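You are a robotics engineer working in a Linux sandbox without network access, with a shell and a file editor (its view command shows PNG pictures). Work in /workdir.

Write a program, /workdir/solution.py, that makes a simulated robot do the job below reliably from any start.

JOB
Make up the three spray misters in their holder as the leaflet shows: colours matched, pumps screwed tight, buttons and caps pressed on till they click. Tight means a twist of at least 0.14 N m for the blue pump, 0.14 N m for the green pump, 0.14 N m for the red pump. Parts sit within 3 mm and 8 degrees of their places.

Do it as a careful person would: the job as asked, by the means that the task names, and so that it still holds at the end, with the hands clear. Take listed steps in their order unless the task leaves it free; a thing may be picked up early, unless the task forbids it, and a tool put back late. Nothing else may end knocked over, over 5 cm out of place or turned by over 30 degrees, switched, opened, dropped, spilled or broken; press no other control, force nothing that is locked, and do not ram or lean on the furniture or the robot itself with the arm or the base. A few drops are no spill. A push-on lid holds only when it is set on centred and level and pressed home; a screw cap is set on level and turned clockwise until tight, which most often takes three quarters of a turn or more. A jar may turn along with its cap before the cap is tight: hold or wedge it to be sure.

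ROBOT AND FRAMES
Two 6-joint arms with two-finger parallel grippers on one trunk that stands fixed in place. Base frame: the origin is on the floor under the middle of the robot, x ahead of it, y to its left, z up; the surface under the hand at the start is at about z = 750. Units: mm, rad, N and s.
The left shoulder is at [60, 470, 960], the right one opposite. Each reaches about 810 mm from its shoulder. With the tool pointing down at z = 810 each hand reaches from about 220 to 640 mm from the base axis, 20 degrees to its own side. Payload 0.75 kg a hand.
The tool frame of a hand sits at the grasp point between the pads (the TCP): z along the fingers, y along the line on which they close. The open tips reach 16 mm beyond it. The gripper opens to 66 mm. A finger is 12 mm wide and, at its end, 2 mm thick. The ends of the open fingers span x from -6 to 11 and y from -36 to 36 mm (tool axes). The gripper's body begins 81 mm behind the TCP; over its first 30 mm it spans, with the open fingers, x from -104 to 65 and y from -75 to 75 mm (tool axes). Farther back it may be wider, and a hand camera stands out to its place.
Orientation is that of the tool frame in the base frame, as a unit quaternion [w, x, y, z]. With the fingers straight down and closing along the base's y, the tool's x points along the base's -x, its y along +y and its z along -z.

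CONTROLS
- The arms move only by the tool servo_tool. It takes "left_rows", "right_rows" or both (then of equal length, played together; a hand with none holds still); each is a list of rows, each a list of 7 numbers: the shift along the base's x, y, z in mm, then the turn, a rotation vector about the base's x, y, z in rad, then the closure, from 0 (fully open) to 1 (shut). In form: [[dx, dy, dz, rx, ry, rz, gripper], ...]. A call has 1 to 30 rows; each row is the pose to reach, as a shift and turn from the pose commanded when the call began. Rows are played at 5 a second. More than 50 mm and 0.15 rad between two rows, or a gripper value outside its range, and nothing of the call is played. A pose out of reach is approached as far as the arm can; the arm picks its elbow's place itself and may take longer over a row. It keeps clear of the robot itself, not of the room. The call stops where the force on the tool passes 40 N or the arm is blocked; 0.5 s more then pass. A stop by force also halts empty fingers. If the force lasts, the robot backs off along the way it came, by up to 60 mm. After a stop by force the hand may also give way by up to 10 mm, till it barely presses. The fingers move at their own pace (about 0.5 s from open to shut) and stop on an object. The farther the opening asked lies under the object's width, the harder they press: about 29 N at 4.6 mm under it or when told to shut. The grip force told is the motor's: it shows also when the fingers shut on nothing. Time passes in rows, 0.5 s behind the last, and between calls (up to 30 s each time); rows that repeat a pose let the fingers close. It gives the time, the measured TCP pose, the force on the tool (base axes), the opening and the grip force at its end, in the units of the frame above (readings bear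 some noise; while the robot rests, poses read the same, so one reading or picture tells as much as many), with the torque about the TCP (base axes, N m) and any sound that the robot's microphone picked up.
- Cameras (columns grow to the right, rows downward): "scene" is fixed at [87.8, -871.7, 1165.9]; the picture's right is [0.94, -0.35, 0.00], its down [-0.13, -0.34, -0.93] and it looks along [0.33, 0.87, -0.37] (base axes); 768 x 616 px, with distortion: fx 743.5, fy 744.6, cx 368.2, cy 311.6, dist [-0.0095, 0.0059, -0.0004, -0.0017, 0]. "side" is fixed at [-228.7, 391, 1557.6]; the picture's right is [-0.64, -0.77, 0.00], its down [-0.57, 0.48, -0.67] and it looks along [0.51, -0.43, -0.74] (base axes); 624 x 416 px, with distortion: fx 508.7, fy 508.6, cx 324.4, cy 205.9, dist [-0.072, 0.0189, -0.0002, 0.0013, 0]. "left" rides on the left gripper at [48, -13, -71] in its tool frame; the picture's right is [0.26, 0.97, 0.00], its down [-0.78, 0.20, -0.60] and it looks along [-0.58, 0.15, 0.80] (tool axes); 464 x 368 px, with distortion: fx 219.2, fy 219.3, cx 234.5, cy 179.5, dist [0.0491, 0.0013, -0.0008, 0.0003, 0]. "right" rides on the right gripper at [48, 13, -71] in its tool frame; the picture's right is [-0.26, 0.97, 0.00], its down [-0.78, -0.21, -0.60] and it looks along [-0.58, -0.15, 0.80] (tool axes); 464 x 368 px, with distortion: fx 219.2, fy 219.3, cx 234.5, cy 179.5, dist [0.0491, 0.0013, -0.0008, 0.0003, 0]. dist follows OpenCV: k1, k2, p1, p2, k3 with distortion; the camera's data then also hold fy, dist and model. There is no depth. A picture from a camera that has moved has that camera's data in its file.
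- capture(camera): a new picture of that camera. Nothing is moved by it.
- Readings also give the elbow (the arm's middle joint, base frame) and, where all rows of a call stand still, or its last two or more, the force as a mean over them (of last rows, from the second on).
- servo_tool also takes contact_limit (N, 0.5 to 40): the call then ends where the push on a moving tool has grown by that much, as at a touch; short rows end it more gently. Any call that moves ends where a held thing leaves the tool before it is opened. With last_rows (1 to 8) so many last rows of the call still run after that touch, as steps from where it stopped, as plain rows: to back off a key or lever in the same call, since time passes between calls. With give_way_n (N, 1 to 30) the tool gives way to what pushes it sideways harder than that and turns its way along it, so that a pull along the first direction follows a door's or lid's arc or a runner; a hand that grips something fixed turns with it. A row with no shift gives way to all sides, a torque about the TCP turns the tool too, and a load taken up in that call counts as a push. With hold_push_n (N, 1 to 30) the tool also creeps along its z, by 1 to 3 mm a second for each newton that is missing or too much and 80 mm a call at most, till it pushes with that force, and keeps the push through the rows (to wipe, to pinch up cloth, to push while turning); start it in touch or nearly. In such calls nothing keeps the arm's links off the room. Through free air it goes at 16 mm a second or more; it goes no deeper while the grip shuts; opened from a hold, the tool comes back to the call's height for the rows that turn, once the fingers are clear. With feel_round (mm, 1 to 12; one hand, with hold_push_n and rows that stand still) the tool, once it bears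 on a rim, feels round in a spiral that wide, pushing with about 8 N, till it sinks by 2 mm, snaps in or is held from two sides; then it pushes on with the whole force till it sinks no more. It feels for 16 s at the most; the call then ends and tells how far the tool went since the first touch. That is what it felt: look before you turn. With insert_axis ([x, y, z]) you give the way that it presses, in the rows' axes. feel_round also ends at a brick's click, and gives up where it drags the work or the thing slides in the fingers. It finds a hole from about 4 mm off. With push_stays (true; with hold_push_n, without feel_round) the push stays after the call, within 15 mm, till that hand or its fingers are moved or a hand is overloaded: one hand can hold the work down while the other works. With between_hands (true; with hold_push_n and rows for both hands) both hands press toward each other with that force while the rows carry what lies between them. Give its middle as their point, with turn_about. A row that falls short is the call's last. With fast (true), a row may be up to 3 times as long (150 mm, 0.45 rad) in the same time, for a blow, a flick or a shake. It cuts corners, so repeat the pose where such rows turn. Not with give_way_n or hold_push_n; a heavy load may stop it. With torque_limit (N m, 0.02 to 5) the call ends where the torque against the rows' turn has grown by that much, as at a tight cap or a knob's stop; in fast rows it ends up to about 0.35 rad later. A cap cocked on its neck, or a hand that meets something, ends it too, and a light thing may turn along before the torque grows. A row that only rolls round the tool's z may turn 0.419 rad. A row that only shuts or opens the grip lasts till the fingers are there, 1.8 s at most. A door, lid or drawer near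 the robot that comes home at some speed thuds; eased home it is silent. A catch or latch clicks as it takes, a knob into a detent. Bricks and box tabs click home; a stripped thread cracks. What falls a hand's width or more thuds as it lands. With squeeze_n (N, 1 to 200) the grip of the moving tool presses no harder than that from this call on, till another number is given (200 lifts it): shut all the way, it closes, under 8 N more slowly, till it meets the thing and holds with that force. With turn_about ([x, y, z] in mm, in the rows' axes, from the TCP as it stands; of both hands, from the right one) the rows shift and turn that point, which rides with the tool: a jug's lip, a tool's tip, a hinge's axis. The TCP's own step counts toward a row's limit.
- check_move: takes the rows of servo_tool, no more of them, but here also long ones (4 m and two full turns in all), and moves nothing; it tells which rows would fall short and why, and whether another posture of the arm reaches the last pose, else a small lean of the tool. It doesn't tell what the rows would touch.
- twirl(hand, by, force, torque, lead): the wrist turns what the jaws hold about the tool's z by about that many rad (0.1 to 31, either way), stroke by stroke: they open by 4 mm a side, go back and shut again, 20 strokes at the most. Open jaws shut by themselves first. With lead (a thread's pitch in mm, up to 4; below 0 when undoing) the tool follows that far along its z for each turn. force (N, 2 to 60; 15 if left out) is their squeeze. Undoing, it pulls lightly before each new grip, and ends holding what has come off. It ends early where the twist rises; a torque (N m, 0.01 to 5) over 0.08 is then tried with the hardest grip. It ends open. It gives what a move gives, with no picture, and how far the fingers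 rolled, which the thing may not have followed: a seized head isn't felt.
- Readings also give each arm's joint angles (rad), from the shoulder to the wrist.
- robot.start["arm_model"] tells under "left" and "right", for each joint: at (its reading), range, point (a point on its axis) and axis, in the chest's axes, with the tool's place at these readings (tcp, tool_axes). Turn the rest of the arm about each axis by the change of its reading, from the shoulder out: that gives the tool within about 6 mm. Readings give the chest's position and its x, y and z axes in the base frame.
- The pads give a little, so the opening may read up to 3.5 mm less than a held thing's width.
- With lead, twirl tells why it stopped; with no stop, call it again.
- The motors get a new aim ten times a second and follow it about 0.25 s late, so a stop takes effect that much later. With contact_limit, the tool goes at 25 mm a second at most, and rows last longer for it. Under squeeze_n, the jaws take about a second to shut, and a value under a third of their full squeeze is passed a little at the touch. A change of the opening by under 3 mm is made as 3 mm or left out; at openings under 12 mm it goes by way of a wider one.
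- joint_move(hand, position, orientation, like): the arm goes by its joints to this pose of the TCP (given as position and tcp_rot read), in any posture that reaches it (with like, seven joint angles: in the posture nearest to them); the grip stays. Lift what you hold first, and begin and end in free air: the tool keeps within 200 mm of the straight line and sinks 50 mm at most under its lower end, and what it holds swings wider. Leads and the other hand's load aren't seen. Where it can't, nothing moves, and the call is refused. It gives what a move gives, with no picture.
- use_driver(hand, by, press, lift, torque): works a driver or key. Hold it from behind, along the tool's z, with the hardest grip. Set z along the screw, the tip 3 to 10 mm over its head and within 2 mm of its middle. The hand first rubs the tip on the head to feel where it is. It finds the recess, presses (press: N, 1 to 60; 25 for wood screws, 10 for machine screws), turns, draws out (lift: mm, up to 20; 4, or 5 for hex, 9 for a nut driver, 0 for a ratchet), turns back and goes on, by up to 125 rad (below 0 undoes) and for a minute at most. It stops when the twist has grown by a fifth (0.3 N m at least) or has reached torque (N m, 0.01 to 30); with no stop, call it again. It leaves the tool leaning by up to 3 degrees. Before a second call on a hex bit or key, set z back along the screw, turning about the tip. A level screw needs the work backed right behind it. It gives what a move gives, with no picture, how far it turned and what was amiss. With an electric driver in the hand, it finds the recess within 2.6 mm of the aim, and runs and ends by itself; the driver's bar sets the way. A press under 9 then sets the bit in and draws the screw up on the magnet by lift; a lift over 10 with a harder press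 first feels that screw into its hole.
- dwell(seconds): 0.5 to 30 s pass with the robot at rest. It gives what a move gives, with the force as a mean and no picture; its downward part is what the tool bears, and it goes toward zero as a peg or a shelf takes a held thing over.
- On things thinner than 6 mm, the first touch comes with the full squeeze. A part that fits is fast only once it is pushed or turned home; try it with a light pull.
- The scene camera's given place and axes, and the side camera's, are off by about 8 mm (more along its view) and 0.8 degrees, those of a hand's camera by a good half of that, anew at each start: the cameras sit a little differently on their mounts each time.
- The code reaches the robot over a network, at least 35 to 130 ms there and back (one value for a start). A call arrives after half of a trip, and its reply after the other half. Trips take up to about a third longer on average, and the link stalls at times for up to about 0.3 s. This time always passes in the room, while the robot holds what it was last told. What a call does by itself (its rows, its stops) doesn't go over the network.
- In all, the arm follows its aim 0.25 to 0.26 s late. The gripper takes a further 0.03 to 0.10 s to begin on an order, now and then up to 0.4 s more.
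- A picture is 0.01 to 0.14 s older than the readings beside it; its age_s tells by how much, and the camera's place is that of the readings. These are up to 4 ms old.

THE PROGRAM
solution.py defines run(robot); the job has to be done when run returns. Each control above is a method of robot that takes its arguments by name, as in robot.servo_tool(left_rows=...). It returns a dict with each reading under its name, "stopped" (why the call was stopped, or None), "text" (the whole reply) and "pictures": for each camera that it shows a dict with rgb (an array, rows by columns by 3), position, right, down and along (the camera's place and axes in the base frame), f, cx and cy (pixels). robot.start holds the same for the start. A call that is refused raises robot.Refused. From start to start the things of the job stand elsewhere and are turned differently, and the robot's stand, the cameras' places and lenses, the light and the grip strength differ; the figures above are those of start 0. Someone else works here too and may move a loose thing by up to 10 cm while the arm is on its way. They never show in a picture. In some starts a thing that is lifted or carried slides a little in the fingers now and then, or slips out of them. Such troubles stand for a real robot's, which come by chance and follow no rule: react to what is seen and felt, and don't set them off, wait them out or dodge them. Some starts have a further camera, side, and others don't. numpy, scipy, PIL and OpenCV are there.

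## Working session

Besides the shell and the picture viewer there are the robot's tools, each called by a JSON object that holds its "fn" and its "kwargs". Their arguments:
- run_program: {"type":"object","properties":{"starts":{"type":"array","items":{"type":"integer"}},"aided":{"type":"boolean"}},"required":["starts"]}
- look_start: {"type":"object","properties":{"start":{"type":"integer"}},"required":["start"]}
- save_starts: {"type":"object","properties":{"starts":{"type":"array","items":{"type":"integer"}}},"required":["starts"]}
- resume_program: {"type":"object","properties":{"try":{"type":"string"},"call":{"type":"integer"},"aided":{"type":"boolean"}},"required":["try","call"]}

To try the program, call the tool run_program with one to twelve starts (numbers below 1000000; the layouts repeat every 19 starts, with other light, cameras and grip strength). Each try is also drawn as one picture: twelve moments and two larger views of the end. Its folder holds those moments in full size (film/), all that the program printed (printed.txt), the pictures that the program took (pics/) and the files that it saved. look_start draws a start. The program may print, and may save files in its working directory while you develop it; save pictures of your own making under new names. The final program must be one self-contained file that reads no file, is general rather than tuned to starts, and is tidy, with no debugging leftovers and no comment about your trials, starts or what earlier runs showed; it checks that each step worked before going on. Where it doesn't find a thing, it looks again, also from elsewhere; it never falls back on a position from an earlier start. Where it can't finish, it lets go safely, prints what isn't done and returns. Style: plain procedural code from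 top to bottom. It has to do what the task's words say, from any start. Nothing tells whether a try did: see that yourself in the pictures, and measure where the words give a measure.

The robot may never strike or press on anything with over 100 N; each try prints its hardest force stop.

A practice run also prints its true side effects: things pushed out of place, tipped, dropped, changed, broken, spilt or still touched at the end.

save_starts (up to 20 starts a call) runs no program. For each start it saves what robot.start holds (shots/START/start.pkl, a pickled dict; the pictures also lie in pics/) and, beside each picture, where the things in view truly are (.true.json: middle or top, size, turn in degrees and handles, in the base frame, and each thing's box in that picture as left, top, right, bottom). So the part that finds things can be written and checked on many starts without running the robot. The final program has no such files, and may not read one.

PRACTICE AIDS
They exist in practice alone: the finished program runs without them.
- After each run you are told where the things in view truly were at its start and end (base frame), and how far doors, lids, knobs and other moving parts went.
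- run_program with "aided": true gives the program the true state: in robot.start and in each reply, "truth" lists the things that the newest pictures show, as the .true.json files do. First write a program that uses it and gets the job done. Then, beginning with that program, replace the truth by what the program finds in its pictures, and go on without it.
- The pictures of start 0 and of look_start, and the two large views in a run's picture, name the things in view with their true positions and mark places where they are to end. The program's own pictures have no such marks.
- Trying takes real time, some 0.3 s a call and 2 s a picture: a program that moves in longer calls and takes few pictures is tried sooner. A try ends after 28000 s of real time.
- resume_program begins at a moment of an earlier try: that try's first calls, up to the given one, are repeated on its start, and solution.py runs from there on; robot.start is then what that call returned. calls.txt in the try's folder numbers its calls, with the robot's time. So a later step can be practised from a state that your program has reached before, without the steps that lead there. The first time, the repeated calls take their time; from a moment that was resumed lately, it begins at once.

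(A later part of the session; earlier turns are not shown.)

View /workdir/v/leaf0.png

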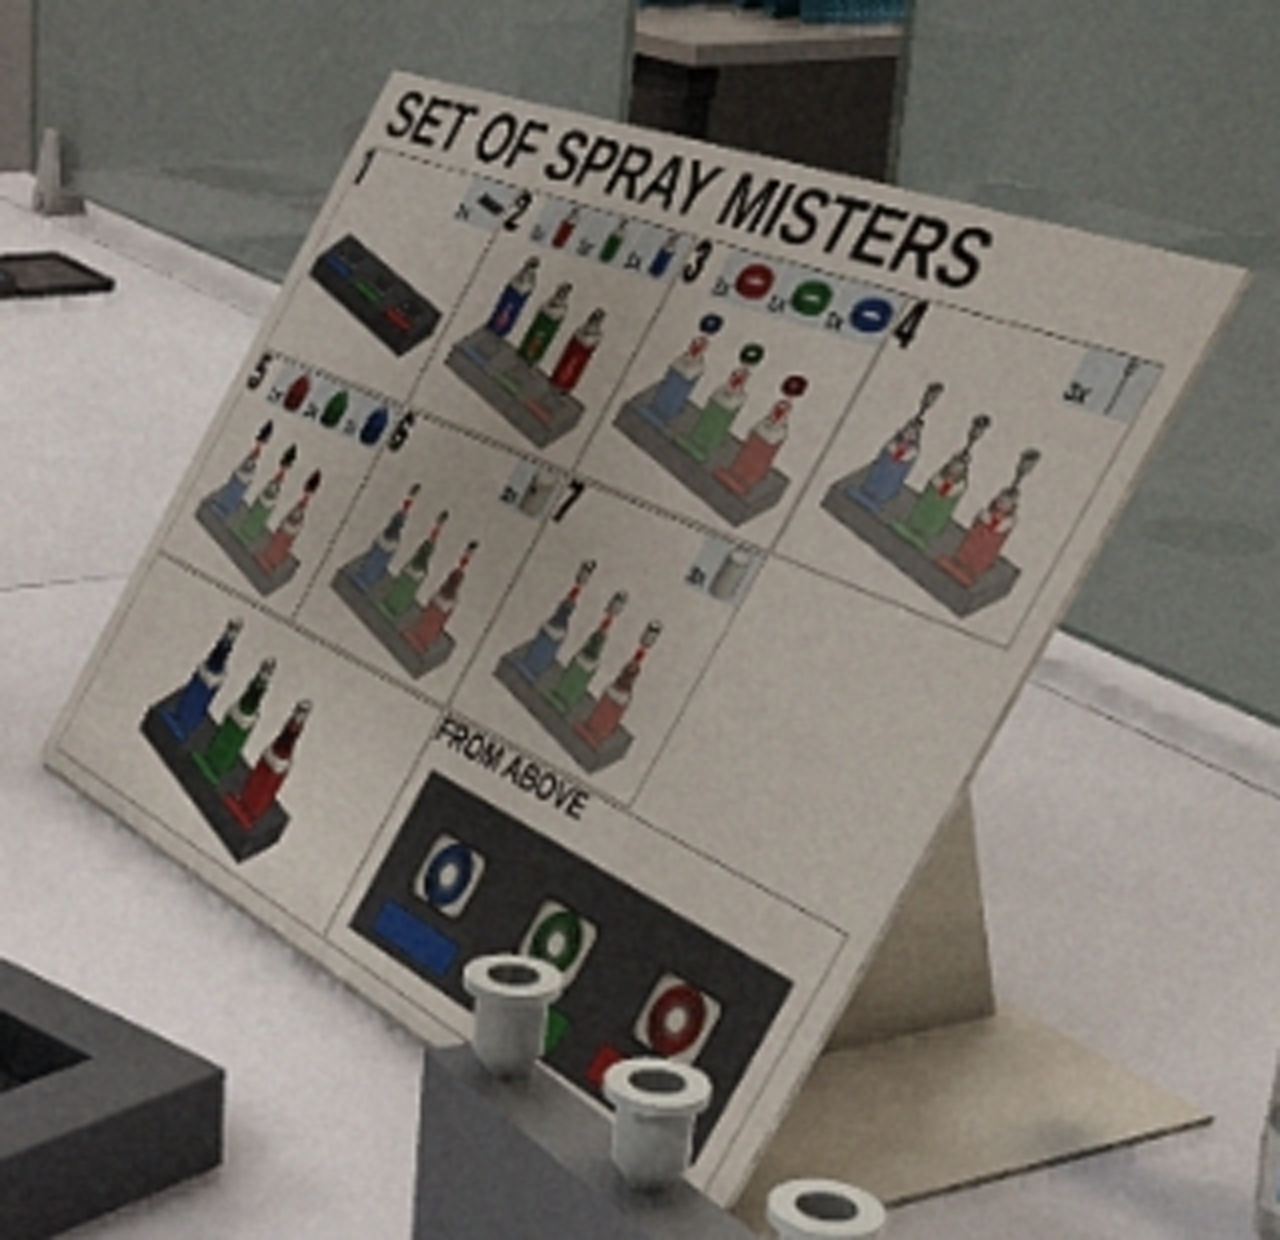

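View /workdir/v/sc0.png

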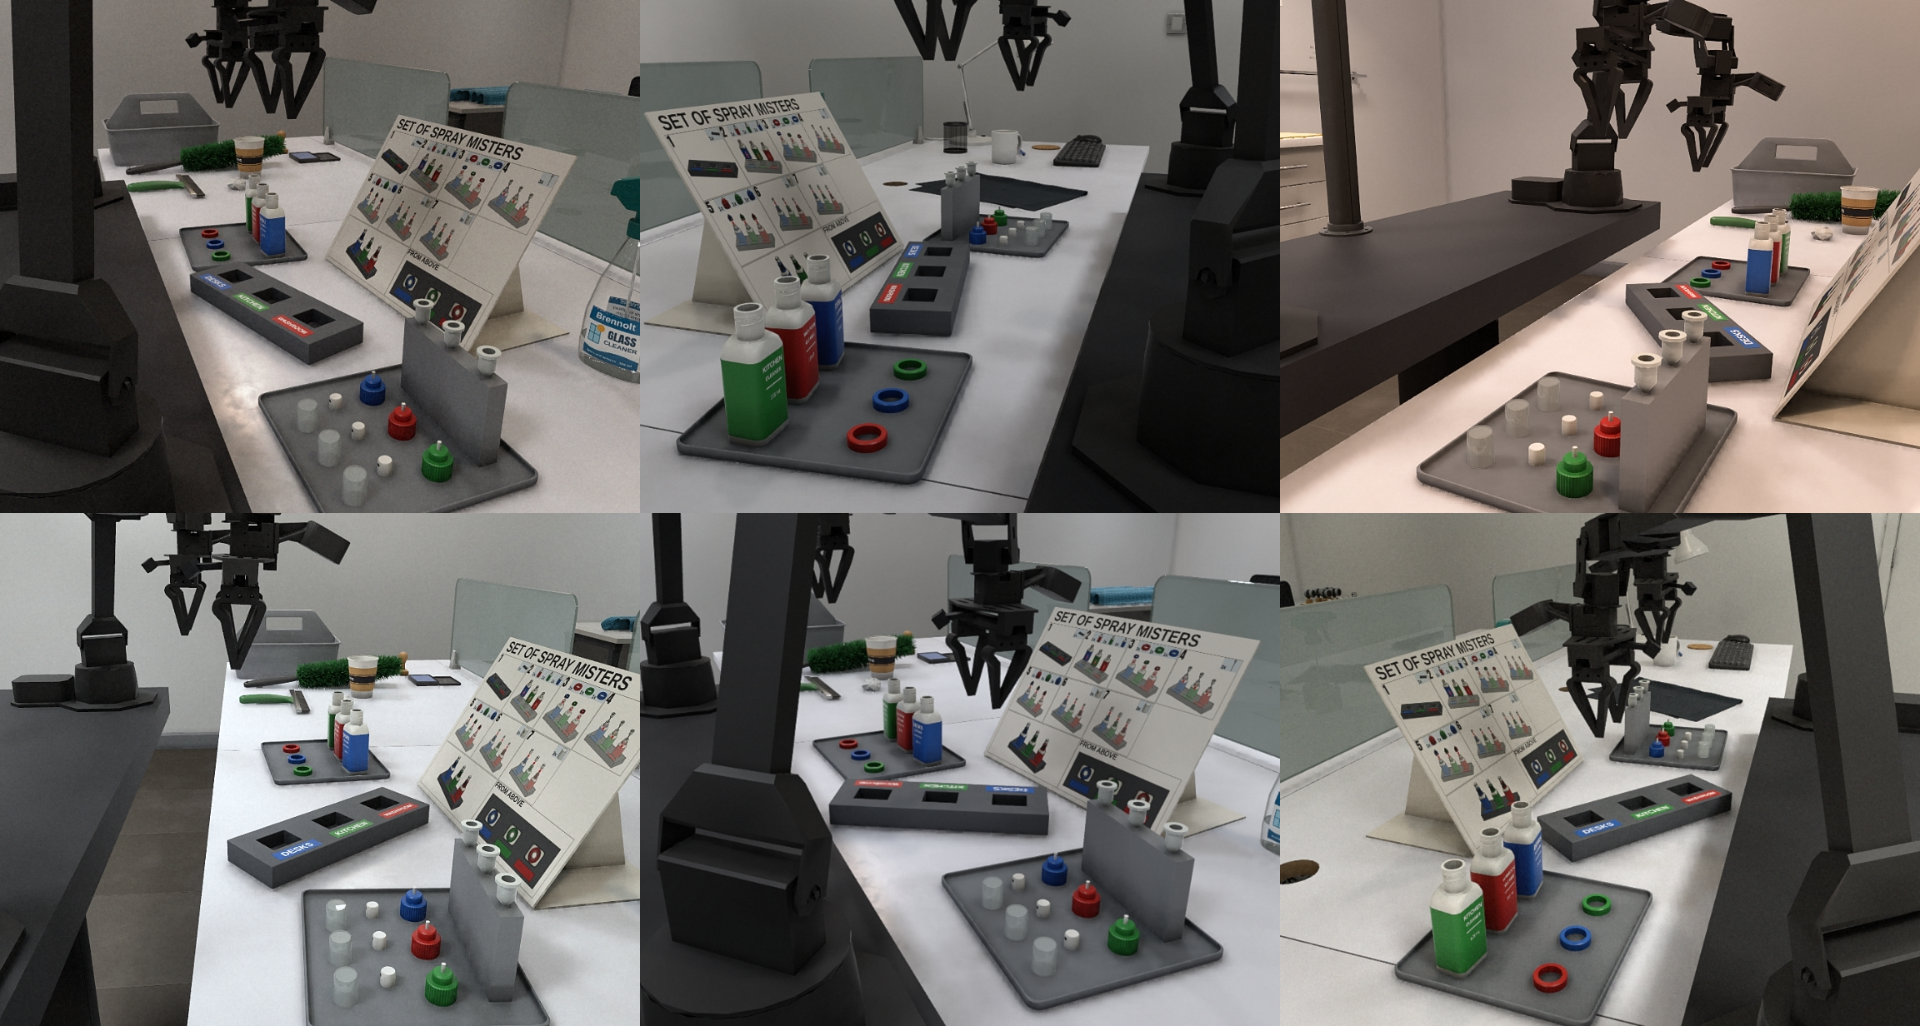

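View /workdir/v/sc6.png

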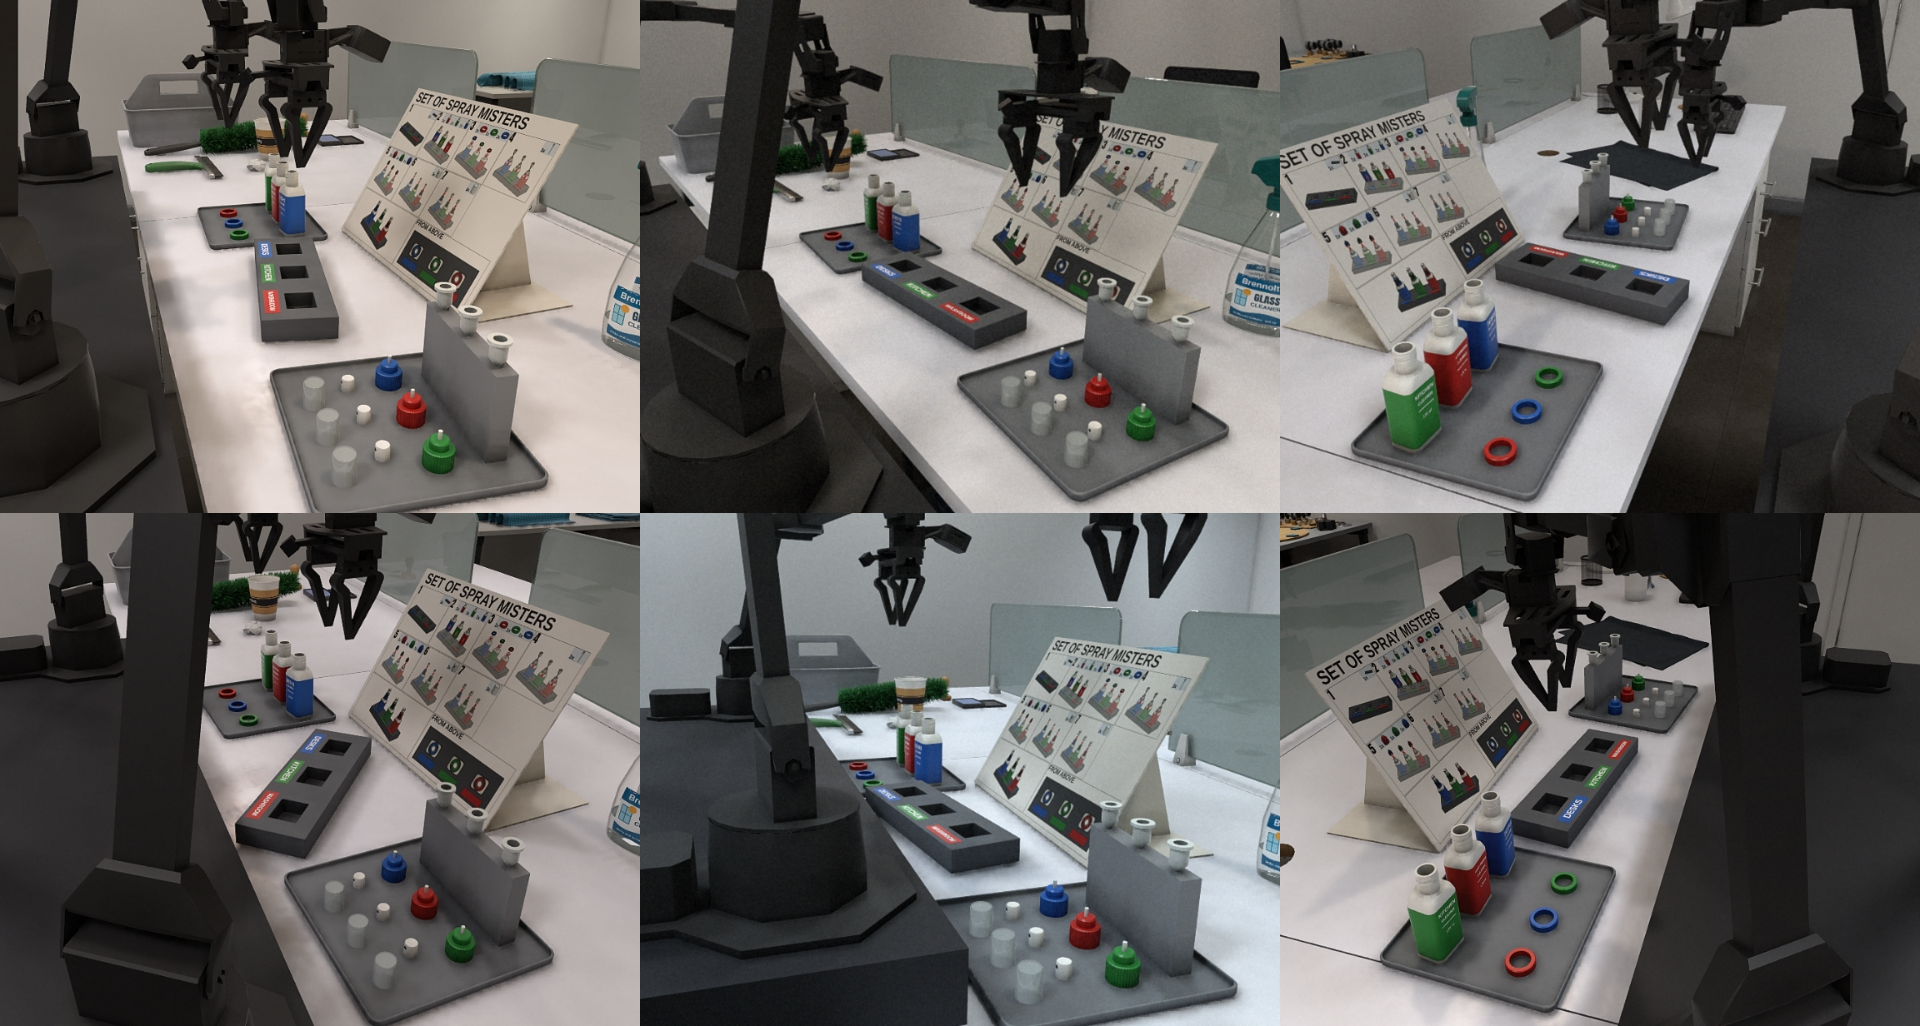

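View /workdir/v/sc12.png

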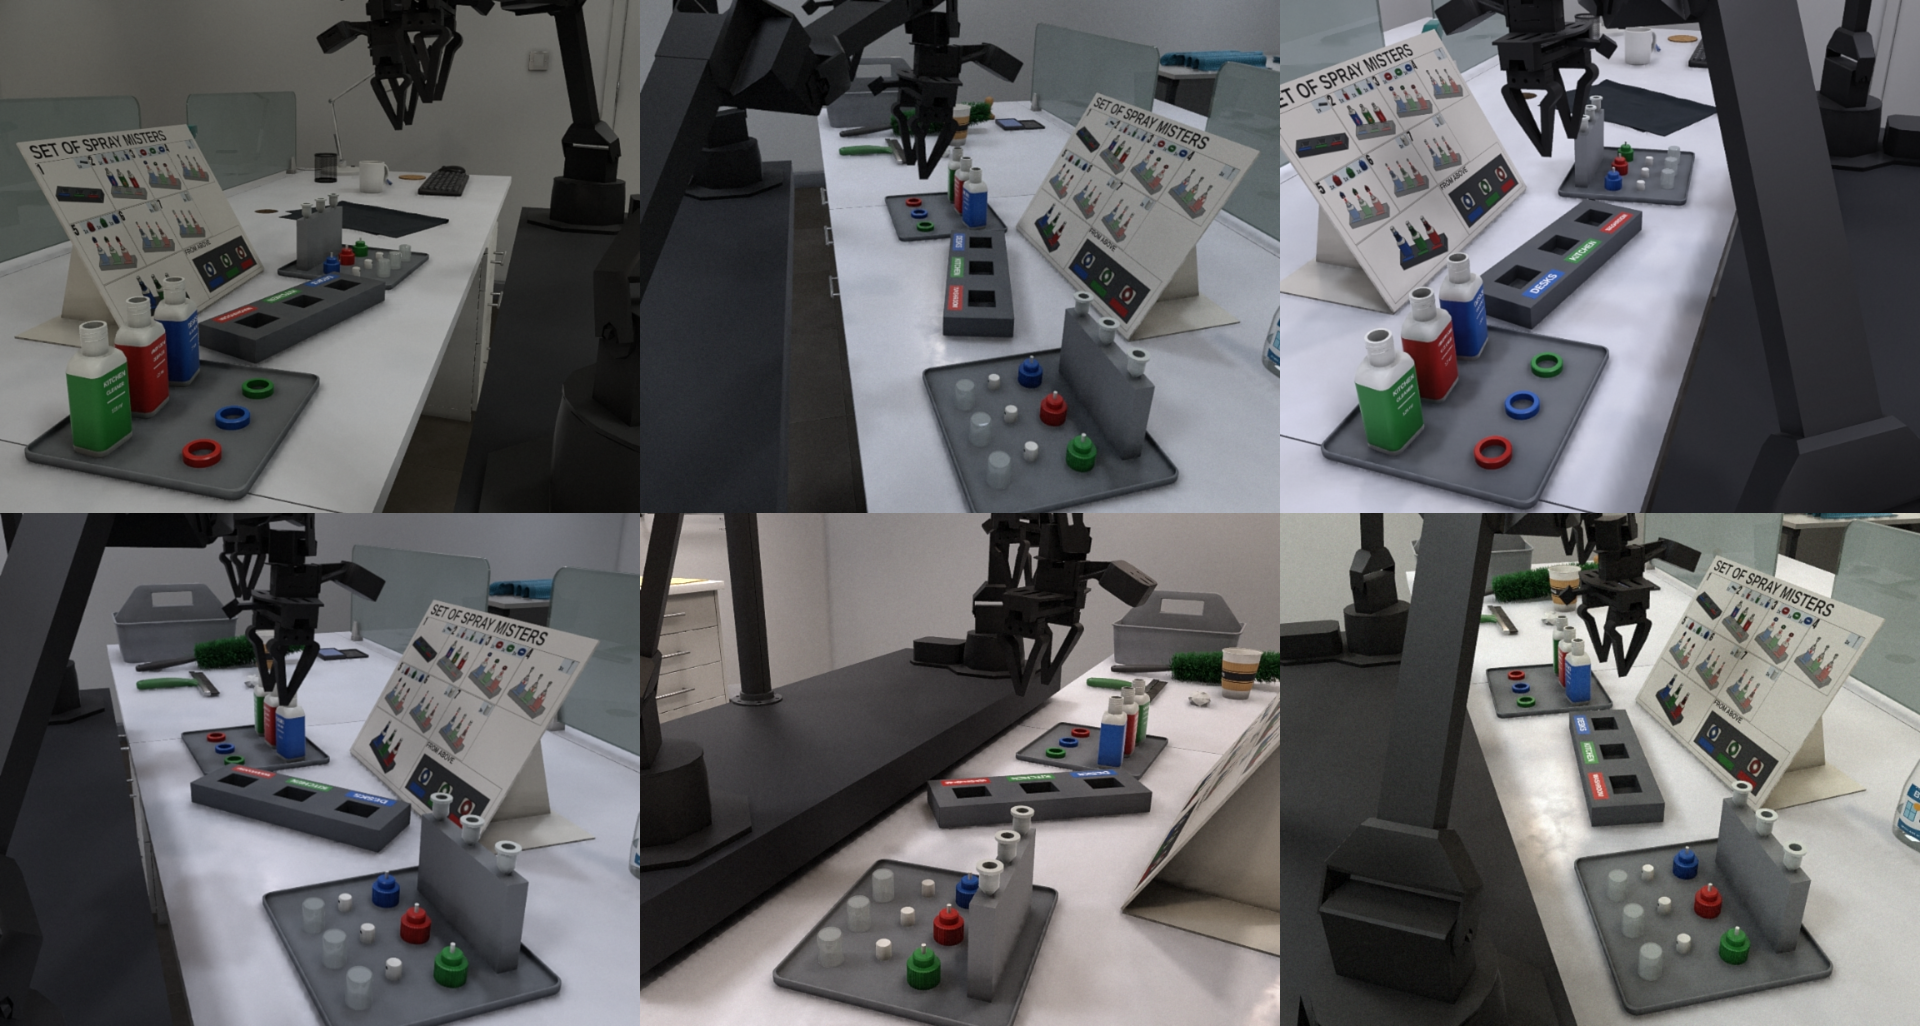

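```bash
cd /workdir; cat > tr.py <<'E'
import json,glob,numpy as np
def truth(i):
    T=[]
    for f in glob.glob(f'shots/{i}/pics/*.true.json'):
        for t in json.load(open(f))['things']:
            if not any(u['name']==t['name'] and u['centre']==t['centre'] for u in T): T.append(t)
    return T
if __name__=='__main__':
  for i in range(19):
    T=truth(i)
    print(i,len(T))
    d={}
    for t in T: d.setdefault(t['name'],[]).append((int(t['centre'][0]),int(t['centre'][1]),int(t['yaw'])))
    print('   ',' '.join(f"{''.join(w[0] for w in k.split())}:{sorted(v,key=lambda a:-a[1])}".replace(' ','') for k,v in sorted(d.items())))
E
python3 tr.py; python3 -c "
import mujoco; print(mujoco.__version__)"; ls /usr/local/lib/python3.13/site-packages
```

```text
0 16
    bb:[(417,226,-85)] bnr:[(322,308,-93)] bp:[(382,-289,-89)] bh:[(334,-25,-71)] dt:[(437,-297,-89),(439,-357,-89),(440,-417,-89)] dc:[(290,-313,-89),(292,-373,-89)] gb:[(426,378,-99)] gnr:[(318,238,-93)] gp:[(385,-428,-89)] rb:[(422,302,-90)] rnr:[(326,378,-93)] sb:[(334,-290,-89),(335,-350,-89)]
1 16
    bb:[(463,282,-77)] bnr:[(357,349,-85)] bp:[(435,-249,-92)] bh:[(434,24,102)] dt:[(490,-261,-92),(488,-320,-92),(486,-380,-92)] dc:[(343,-267,-92),(340,-327,-92)] gb:[(449,434,-91)] gnr:[(363,279,-85)] gp:[(430,-388,-92)] rb:[(456,358,-82)] rnr:[(350,418,-85)] sb:[(387,-247,-92),(385,-307,-92)]
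2 16
    bb:[(473,212,-84)] bnr:[(375,292,-92)] bp:[(440,-288,-93)] bh:[(419,-28,124)] dt:[(495,-301,-93),(492,-361,-93),(489,-421,-93)] dc:[(347,-306,-93),(345,-366,-93)] gb:[(478,364,-98)] gnr:[(373,222,-92)] gp:[(434,-428,-93)] rb:[(475,288,-89)] rnr:[(378,362,-92)] sb:[(392,-286,-93),(390,-346,-93)]
3 16
    bb:[(567,187,-77)] bnr:[(461,255,-85)] bp:[(549,-309,-94)] bh:[(486,-103,35)] dt:[(603,-323,-94),(599,-382,-94),(595,-442,-94)] dc:[(456,-324,-94),(451,-384,-94)] gb:[(555,338,-91)] gnr:[(467,185,-85)] gp:[(539,-448,-94)] rb:[(561,263,-82)] rnr:[(455,324,-85)] sb:[(501,-305,-94),(497,-365,-94)]
4 16
    bb:[(449,184,-80)] bnr:[(346,255,-88)] bp:[(430,-258,-94)] bh:[(382,-30,150)] dt:[(485,-271,-94),(481,-331,-94),(477,-391,-94)] dc:[(337,-274,-94),(333,-334,-94)] gb:[(442,336,-94)] gnr:[(349,185,-88)] gp:[(422,-398,-94)] rb:[(446,260,-85)] rnr:[(343,325,-88)] sb:[(382,-255,-94),(379,-315,-94)]
5 16
    bb:[(424,176,-84)] bnr:[(326,255,-92)] bp:[(377,-370,-87)] bh:[(336,-64,-128)] dt:[(432,-377,-87),(435,-437,-87),(438,-497,-87)] dc:[(286,-396,-87),(289,-456,-87)] gb:[(428,328,-98)] gnr:[(324,185,-92)] gp:[(383,-510,-87)] rb:[(426,252,-89)] rnr:[(328,325,-92)] sb:[(329,-372,-87),(332,-432,-87)]
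6 16
    bb:[(472,176,-85)] bnr:[(376,257,-93)] bp:[(429,-357,-95)] bh:[(396,-73,-102)] dt:[(483,-372,-95),(477,-432,-95),(472,-491,-95)] dc:[(335,-371,-95),(330,-430,-95)] gb:[(480,328,-99)] gnr:[(373,187,-93)] gp:[(416,-496,-95)] rb:[(476,252,-90)] rnr:[(380,327,-93)] sb:[(381,-353,-95),(376,-412,-95)]
7 16
    bb:[(524,126,-84)] bnr:[(427,206,-92)] bp:[(478,-377,-93)] bh:[(454,-107,-84)] dt:[(532,-390,-93),(529,-450,-93),(525,-510,-93)] dc:[(385,-394,-93),(381,-453,-93)] gb:[(530,278,-98)] gnr:[(424,136,-92)] gp:[(470,-517,-93)] rb:[(527,202,-89)] rnr:[(430,276,-92)] sb:[(430,-374,-93),(427,-434,-93)]
8 16
    bb:[(549,298,-80)] bnr:[(446,370,-88)] bp:[(529,-189,-86)] bh:[(489,45,-8)] dt:[(585,-195,-86),(589,-255,-86),(594,-315,-86)] dc:[(439,-218,-86),(443,-278,-86)] gb:[(543,450,-94)] gnr:[(449,300,-88)] gp:[(540,-329,-86)] rb:[(546,374,-85)] rnr:[(443,440,-88)] sb:[(481,-193,-86),(486,-253,-86)]
9 16
    bb:[(420,267,-80)] bnr:[(317,339,-88)] bp:[(370,-224,-87)] bh:[(343,-5,-131)] dt:[(426,-232,-87),(429,-291,-87),(432,-351,-87)] dc:[(280,-251,-87),(283,-311,-87)] gb:[(414,419,-94)] gnr:[(320,269,-88)] gp:[(378,-364,-87)] rb:[(417,343,-85)] rnr:[(314,409,-88)] sb:[(322,-227,-87),(325,-287,-87)]
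10 16
    bb:[(355,109,-82)] bnr:[(255,185,-90)] bp:[(342,-418,-91)] bh:[(295,-125,-81)] dt:[(397,-429,-91),(396,-489,-91),(396,-549,-91)] dc:[(250,-439,-91),(249,-499,-91)] gb:[(355,261,-96)] gnr:[(255,115,-90)] gp:[(341,-558,-91)] rb:[(355,185,-87)] rnr:[(255,255,-90)] sb:[(294,-418,-91),(293,-478,-91)]
11 16
    bb:[(414,161,-84)] bnr:[(316,240,-92)] bp:[(389,-368,-97)] bh:[(369,-67,-96)] dt:[(442,-385,-97),(434,-445,-97),(426,-504,-97)] dc:[(294,-378,-97),(287,-438,-97)] gb:[(418,313,-98)] gnr:[(314,170,-92)] gp:[(370,-507,-97)] rb:[(416,237,-89)] rnr:[(318,310,-92)] sb:[(341,-362,-97),(333,-422,-97)]
12 16
    bb:[(522,227,-80)] bnr:[(419,299,-88)] bp:[(490,-260,-97)] bh:[(457,-7,72)] dt:[(543,-276,-97),(536,-336,-97),(529,-396,-97)] dc:[(396,-271,-97),(389,-331,-97)] gb:[(516,379,-94)] gnr:[(422,229,-88)] gp:[(473,-399,-97)] rb:[(519,303,-85)] rnr:[(416,369,-88)] sb:[(442,-255,-97),(435,-314,-97)]
13 16
    bb:[(533,335,-82)] bnr:[(434,412,-90)] bp:[(469,-166,-88)] bh:[(474,96,-105)] dt:[(525,-174,-88),(527,-234,-88),(529,-294,-88)] dc:[(378,-191,-88),(380,-251,-88)] gb:[(534,487,-96)] gnr:[(433,342,-90)] gp:[(474,-306,-88)] rb:[(534,411,-87)] rnr:[(434,482,-90)] sb:[(421,-168,-88),(423,-228,-88)]
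14 16
    bb:[(446,120,-82)] bnr:[(347,196,-90)] bp:[(416,-387,-84)] bh:[(409,-101,-101)] dt:[(472,-391,-84),(478,-450,-84),(485,-510,-84)] dc:[(327,-419,-84),(334,-478,-84)] gb:[(447,272,-96)] gnr:[(346,126,-90)] gp:[(431,-526,-84)] rb:[(447,196,-87)] rnr:[(347,266,-90)] sb:[(368,-392,-84),(375,-452,-84)]
15 16
    bb:[(464,316,-80)] bnr:[(361,388,-88)] bp:[(431,-166,-89)] bh:[(407,94,131)] dt:[(486,-175,-89),(488,-235,-89),(489,-295,-89)] dc:[(340,-189,-89),(341,-249,-89)] gb:[(458,468,-94)] gnr:[(364,318,-88)] gp:[(434,-306,-89)] rb:[(461,392,-85)] rnr:[(358,458,-88)] sb:[(383,-167,-89),(384,-227,-89)]
16 16
    bb:[(399,179,-84)] bnr:[(302,259,-92)] bp:[(368,-328,-82)] bh:[(345,-39,-142)] dt:[(424,-331,-82),(432,-390,-82),(440,-450,-82)] dc:[(280,-362,-82),(288,-421,-82)] gb:[(405,331,-98)] gnr:[(299,189,-92)] gp:[(387,-467,-82)] rb:[(402,255,-89)] rnr:[(305,329,-92)] sb:[(321,-334,-82),(329,-394,-82)]
17 16
    bb:[(404,297,-86)] bnr:[(310,379,-94)] bp:[(383,-243,-93)] bh:[(379,28,-100)] dt:[(437,-256,-93),(434,-316,-93),(430,-376,-93)] dc:[(290,-260,-93),(286,-320,-93)] gb:[(415,448,-100)] gnr:[(305,309,-94)] gp:[(375,-383,-93)] rb:[(409,372,-91)] rnr:[(314,449,-94)] sb:[(335,-240,-93),(332,-300,-93)]
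18 16
    bb:[(416,263,-84)] bnr:[(319,341,-92)] bp:[(383,-230,-91)] bh:[(360,7,-127)] dt:[(438,-241,-91),(437,-301,-91),(436,-361,-91)] dc:[(290,-251,-91),(289,-311,-91)] gb:[(421,415,-98)] gnr:[(317,271,-92)] gp:[(380,-370,-91)] rb:[(419,339,-89)] rnr:[(321,411,-92)] sb:[(335,-229,-91),(334,-289,-91)]
```

```bash
cd /workdir; cat > solution.py <<'E'
import numpy as np, pickle, time
from scipy.spatial.transform import Rotation as Rot
def run(robot):
    log=[]
    st=robot.start
    def R(q): return Rot.from_quat([q[1],q[2],q[3],q[0]])
    cmd={h:[np.array(st[h+'_position'],float),R(st[h+'_tcp_rot'])] for h in ('left','right')}
    def go(h,p,r,g=0):
        p0,r0=cmd[h]; d=np.array(p)-p0; w=(r*r0.inv()).as_rotvec()
        n=int(max(np.linalg.norm(d)/30,np.linalg.norm(w)/0.1))+1
        rows=[list(d*k/n)+list(w*k/n)+[g] for k in range(1,n+1)]
        rows+=[rows[-1]]
        t=time.time()
        o=robot.servo_tool(**{h+'_rows':rows})
        cmd[h]=[np.array(p,float),r]
        print('cmd',h,p,'got',o[h+'_position'],np.degrees((R(o[h+'_tcp_rot'])*r.inv()).as_rotvec()).round(2),o[h+'_ft_force'],list(o['pictures']),o['t'],round(time.time()-t,2))
        return o
    def cap(c,tag):
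        t=time.time()
        o=robot.capture(camera=c); log.append((tag,c,o)); print('cap',time.time()-t)
        return o
    D=Rot.from_quat([0,1,0,0])
    def Z(a): return Rot.from_euler('z',a,degrees=True)*D
    o=go('right',[330,-350,950],D); print(o['text']); print(o.keys())
    o=cap('right','tray'); print(o['text']); print(o.keys())
    go('right',[330,-350,860],D); cap('right','tray2')
    go('right',[334,-290,810],D); cap('right','but'); cap('scene','but')
    go('right',[334,-290,810],D,1); cap('right','shut')
    go('right',[334,-290,950],D,0.5); cap('right','half')
    go('right',[334,-25,950],D); cap('right','hold')
    go('right',[334,-25,850],D); cap('right','hold2')
    go('right',[334,-25,950],D)
    L=Rot.from_euler('y',-50,degrees=True)*D
    go('right',[450,-25,930],L); cap('right','leaf')
    go('right',[334,-300,1000],D)
    go('left',[330,308,950],D); cap('left','trayl')
    go('left',[322,308,820],D); cap('left','ring')
    go('left',[322,308,950],D)
    go('left',[422,302,950],D); cap('left','bot')
    go('left',[422,302,900],D); cap('left','bot2')
    print(dir(robot))
    pickle.dump(log,open('log.pkl','wb'))
E
```

```text
(no output)
```

{"fn": "run_program", "kwargs": {"starts": [0], "aided": true}}

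```text
start 0: the program ran to its end; ended at 29 s after 28 calls; force stops 0; side effects: none; picture: runs/002_start0/film.png
truly, at the start (base frame, mm): bottle holder middle [334.0, -25.0, 767.0], turned -71.0 degrees; blue bottle middle [417.0, 226.0, 814.0], turned -85.0 degrees; blue neck ring middle [322.0, 308.0, 758.0], turned -93.0 degrees; dip tube middle [437.0, -297.0, 818.0], turned -89.0 degrees; green bottle middle [426.0, 378.0, 814.0], turned -99.0 degrees; green neck ring middle [318.0, 238.0, 758.0], turned -93.0 degrees; dip tube middle [439.0, -357.0, 818.0], turned -89.0 degrees; red bottle middle [422.0, 302.0, 814.0], turned -90.0 degrees; red neck ring middle [326.0, 378.0, 758.0], turned -93.0 degrees; dip tube middle [440.0, -417.0, 818.0], turned -89.0 degrees; blue pump middle [382.0, -289.0, 772.0], turned -89.0 degrees; spray button middle [334.0, -290.0, 761.0], turned -89.0 degrees; dust cap middle [290.0, -313.0, 769.0], turned -89.0 degrees; green pump middle [385.0, -428.0, 772.0], turned -89.0 degrees; spray button middle [335.0, -350.0, 761.0], turned -89.0 degrees; dust cap middle [292.0, -373.0, 769.0], turned -89.0 degrees
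truly, at the end (base frame, mm): bottle holder middle [334.0, -25.0, 767.0], turned -71.0 degrees; blue bottle middle [417.0, 226.0, 814.0], turned -85.0 degrees; blue neck ring middle [322.0, 308.0, 758.0], turned -93.0 degrees; dip tube middle [437.0, -297.0, 818.0], turned -89.0 degrees; green bottle middle [426.0, 378.0, 814.0], turned -99.0 degrees; green neck ring middle [318.0, 238.0, 758.0], turned -93.0 degrees; dip tube middle [439.0, -357.0, 818.0], turned -89.0 degrees; red bottle middle [422.0, 302.0, 814.0], turned -90.0 degrees; red neck ring middle [326.0, 378.0, 758.0], turned -93.0 degrees; dip tube middle [440.0, -417.0, 818.0], turned -89.0 degrees; blue pump middle [382.0, -289.0, 772.0], turned -89.0 degrees; spray button middle [334.0, -290.0, 761.0], turned -89.0 degrees; dust cap middle [290.0, -313.0, 769.0], turned -89.0 degrees; green pump middle [385.0, -428.0, 772.0], turned -89.0 degrees; spray button middle [335.0, -350.0, 761.0], turned -89.0 degrees; dust cap middle [292.0, -373.0, 769.0], turned -89.0 degrees
osition', 'right_tcp_rot', 'right_ft_force', 'right_ft_torque', 'right_finger_gap', 'right_gripper_force', 'right_joint angles', 'right_elbow', "right joints allow a turn about the tool's z of", 'chest position', 'chest axes', 'truth', 'pictures'])
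cap 0.5946934223175049
taken
dict_keys(['stopped', 'text', 'taken', 'truth', 'pictures'])
cmd right [330, -350, 860] got [329.3, -350.6, 867.2] [ 0.46 -0.46  0.11] [-0.4, -0.1, 2.4] [] 4.0 0.72
cap 0.5542106628417969
cmd right [334, -290, 810] got [326.7, -293.7, 814.4] [ 0.23  0.11 -0.23] [-1.7, -0.5, 1.2] [] 5.7 0.7
cap 0.8680629730224609
cap 1.1299197673797607
cmd right [334, -290, 810] got [327.4, -292.9, 814.4] [ 0.46  0.   -0.23] [-2.8, -1.9, 0.7] [] 7.2 0.62
cap 0.5071849822998047
cmd right [334, -290, 950] got [327.0, -292.4, 946.7] [-0.23  0.92 -0.23] [0.8, -0.5, -2.9] [] 9.0 0.91
cap 0.6296002864837646
cmd right [334, -25, 950] got [332.2, -26.2, 949.4] [ 0.   -0.11  0.11] [-3.8, -6.1, -1.5] [] 11.7 1.18
cap 0.9128339290618896
cmd right [334, -25, 850] got [331.5, -26.6, 851.7] [ 0.34 -0.34  0.11] [0.2, 0.5, 1.9] [] 13.3 0.77
cap 0.5615103244781494
cmd right [334, -25, 950] got [329.2, -31.6, 934.0] [-1.38  0.69  0.  ] [0.8, 0.7, -3.0] [] 15.0 0.91
cmd right [450, -25, 930] got [448.5, -27.4, 931.1] [0.17 0.1  0.46] [-1.2, -1.0, 1.3] [] 17.6 1.76
cap 0.9902782440185547
cmd right [334, -300, 1000] got [333.3, -299.6, 997.3] [0.   0.23 0.  ] [3.9, 3.3, -0.4] [] 20.6 1.46
cmd left [330, 308, 950] got [327.7, 309.2, 951.0] [0.11 0.46 0.  ] [4.2, -2.8, 1.1] [] 22.8 1.18
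cap 1.1853086948394775
cmd left [322, 308, 820] got [322.0, 309.6, 826.6] [-0.46 -0.34 -0.23] [0.4, -0.3, 2.4] [] 24.6 0.86
cap 0.7157900333404541
cmd left [322, 308, 950] got [318.4, 309.8, 948.4] [ 0.23  0.8  -0.11] [0.2, -0.6, -1.7] [] 26.5 0.82
cmd left [422, 302, 950] got [418.2, 301.1, 952.9] [-0.34  0.11  0.11] [-4.4, 1.9, -1.1] [] 28.0 0.77
cap 0.9463298320770264
cmd left [422, 302, 900] got [420.5, 300.3, 905.1] [-0.46 -0.34  0.11] [0.3, -0.4, 2.3] [] 29.3 0.83
cap 0.6321380138397217
['Refused', '__class__', '__delattr__', '__dict__', '__dir__', '__doc__', '__eq__', '__firstlineno__', '__format__', '__ge__', '__getattr__', '__getattribute__', '__getstate__', '__gt__', '__hash__', '__init__', '__init_subclass__', '__le__', '__lt__', '__module__', '__ne__', '__new__', '__reduce__', '__reduce_ex__', '__repr__', '__setattr__', '__sizeof__', '__static_attributes__', '__str__', '__subclasshook__', '__weakref__', '_answer', '_n', 'start']
```

```bash
cd /workdir; ls runs/002_start0 runs/002_start0/pics; head -30 runs/002_start0/printed.txt; head -5 runs/002_start0/calls.txt | cut -c1-300; cat > mont.py <<'E'
import sys,cv2,numpy as np
def mont(ims,out,cols=2,scale=2,labels=None):
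    t=[]
    for k,i in enumerate(ims):
        if isinstance(i,str): i=cv2.imread(i)
        i=cv2.resize(i,None,fx=scale,fy=scale,interpolation=cv2.INTER_CUBIC if scale>1 else cv2.INTER_AREA)
        if labels: cv2.putText(i,str(labels[k]),(4,16),0,0.5,(0,255,255),1)
        t.append(i)
    h=max(i.shape[0] for i in t); w=max(i.shape[1] for i in t)
    t=[np.pad(i,((0,h-i.shape[0]),(0,w-i.shape[1]),(0,0))) for i in t]
    while len(t)%cols:t.append(t[0]*0)
    cv2.imwrite(out,np.vstack([np.hstack(t[k:k+cols]) for k in range(0,len(t),cols)]))
if __name__=='__main__':
    mont(sys.argv[4:],sys.argv[1],int(sys.argv[2]),float(sys.argv[3]),[a.split('/')[-1] for a in sys.argv[4:]])
E
python3 mont.py v/a.png 3 1.4 $(ls runs/002_start0/pics/*_right.png runs/002_start0/pics/*_left.png | grep -v 000_)
```

```text
runs/002_start0:
calls.txt
film
film.png
log.pkl
pics
printed.txt
solution.py

runs/002_start0/pics:
000_left.json
000_left.png
000_right.json
000_right.png
000_scene.json
000_scene.png
000_side.json
000_side.png
002_right.json
002_right.png
004_right.json
004_right.png
007_right.json
007_right.png
008_scene.json
008_scene.png
010_right.json
010_right.png
012_right.json
012_right.png
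015_right.json
015_right.png
017_right.json
017_right.png
021_right.json
021_right.png
025_left.json
025_left.png
027_left.json
027_left.png
031_left.json
031_left.png
033_left.json
033_left.png
cmd right [330, -350, 950] got [327.3, -350.8, 951.4] [-0.11  0.46  0.  ] [4.7, 2.5, -0.3] [] 2.4 1.06
t: 2.4
left_position: [321.6, 146.7, 1063.2]
left_tcp_rot: [-0.004, 0.002, 1.0, 0.006]
left_ft_force: [-0.8, -0.6, 1.0]
left_ft_torque: [0.0, 0.08, 0.01]
left_finger_gap: 65.9
left_gripper_force: 0.2
left_joint angles: [0.892, 0.206, 0.0, 1.292, 0.0, 1.658, 0.887]
left_elbow: [135.1, 377.0, 1241.0]
right_position: [327.3, -350.8, 951.4]
right_tcp_rot: [-0.004, 0.0, 1.0, -0.001]
right_ft_force: [4.7, 2.5, -0.3]
right_ft_torque: [-0.09, 0.09, 0.02]
right_finger_gap: 65.9
right_gripper_force: 0.2
right_joint angles: [0.417, -0.14, 0.0, 2.101, 0.002, 1.19, 0.415]
right_elbow: [76.0, -463.0, 1265.0]
right joints allow a turn about the tool's z of: [2.618, -3.316]
chest position: [-0.0, -0.0, 960.0]
chest axes: [[1.0, 0.0, 0.0], [0.0, 1.0, 0.0], [0.0, 0.0, 1.0]]
dict_keys(['stopped', 'text', 't', 'left_position', 'left_tcp_rot', 'left_ft_force', 'left_ft_torque', 'left_finger_gap', 'left_gripper_force', 'left_joint angles', 'left_elbow', 'right_position', 'right_tcp_rot', 'right_ft_force', 'right_ft_torque', 'right_finger_gap', 'right_gripper_force', 'right_joint angles', 'right_elbow', "right joints allow a turn about the tool's z of", 'chest position', 'chest axes', 'truth', 'pictures'])
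cap 0.5946934223175049
taken
dict_keys(['stopped', 'text', 'taken', 'truth', 'pictures'])
cmd right [330, -350, 860] got [329.3, -350.6, 867.2] [ 0.46 -0.46  0.11] [-0.4, -0.1, 2.4] [] 4.0 0.72
cap 0.5542106628417969
cmd right [334, -290, 810] got [326.7, -293.7, 814.4] [ 0.23  0.11 -0.23] [-1.7, -0.5, 1.2] [] 5.7 0.7
cap 0.8680629730224609
cap 1.1299197673797607
1 2.4 s servo_tool
2 2.5 s capture
3 4.0 s servo_tool
4 4.1 s capture
5 5.7 s servo_tool
```

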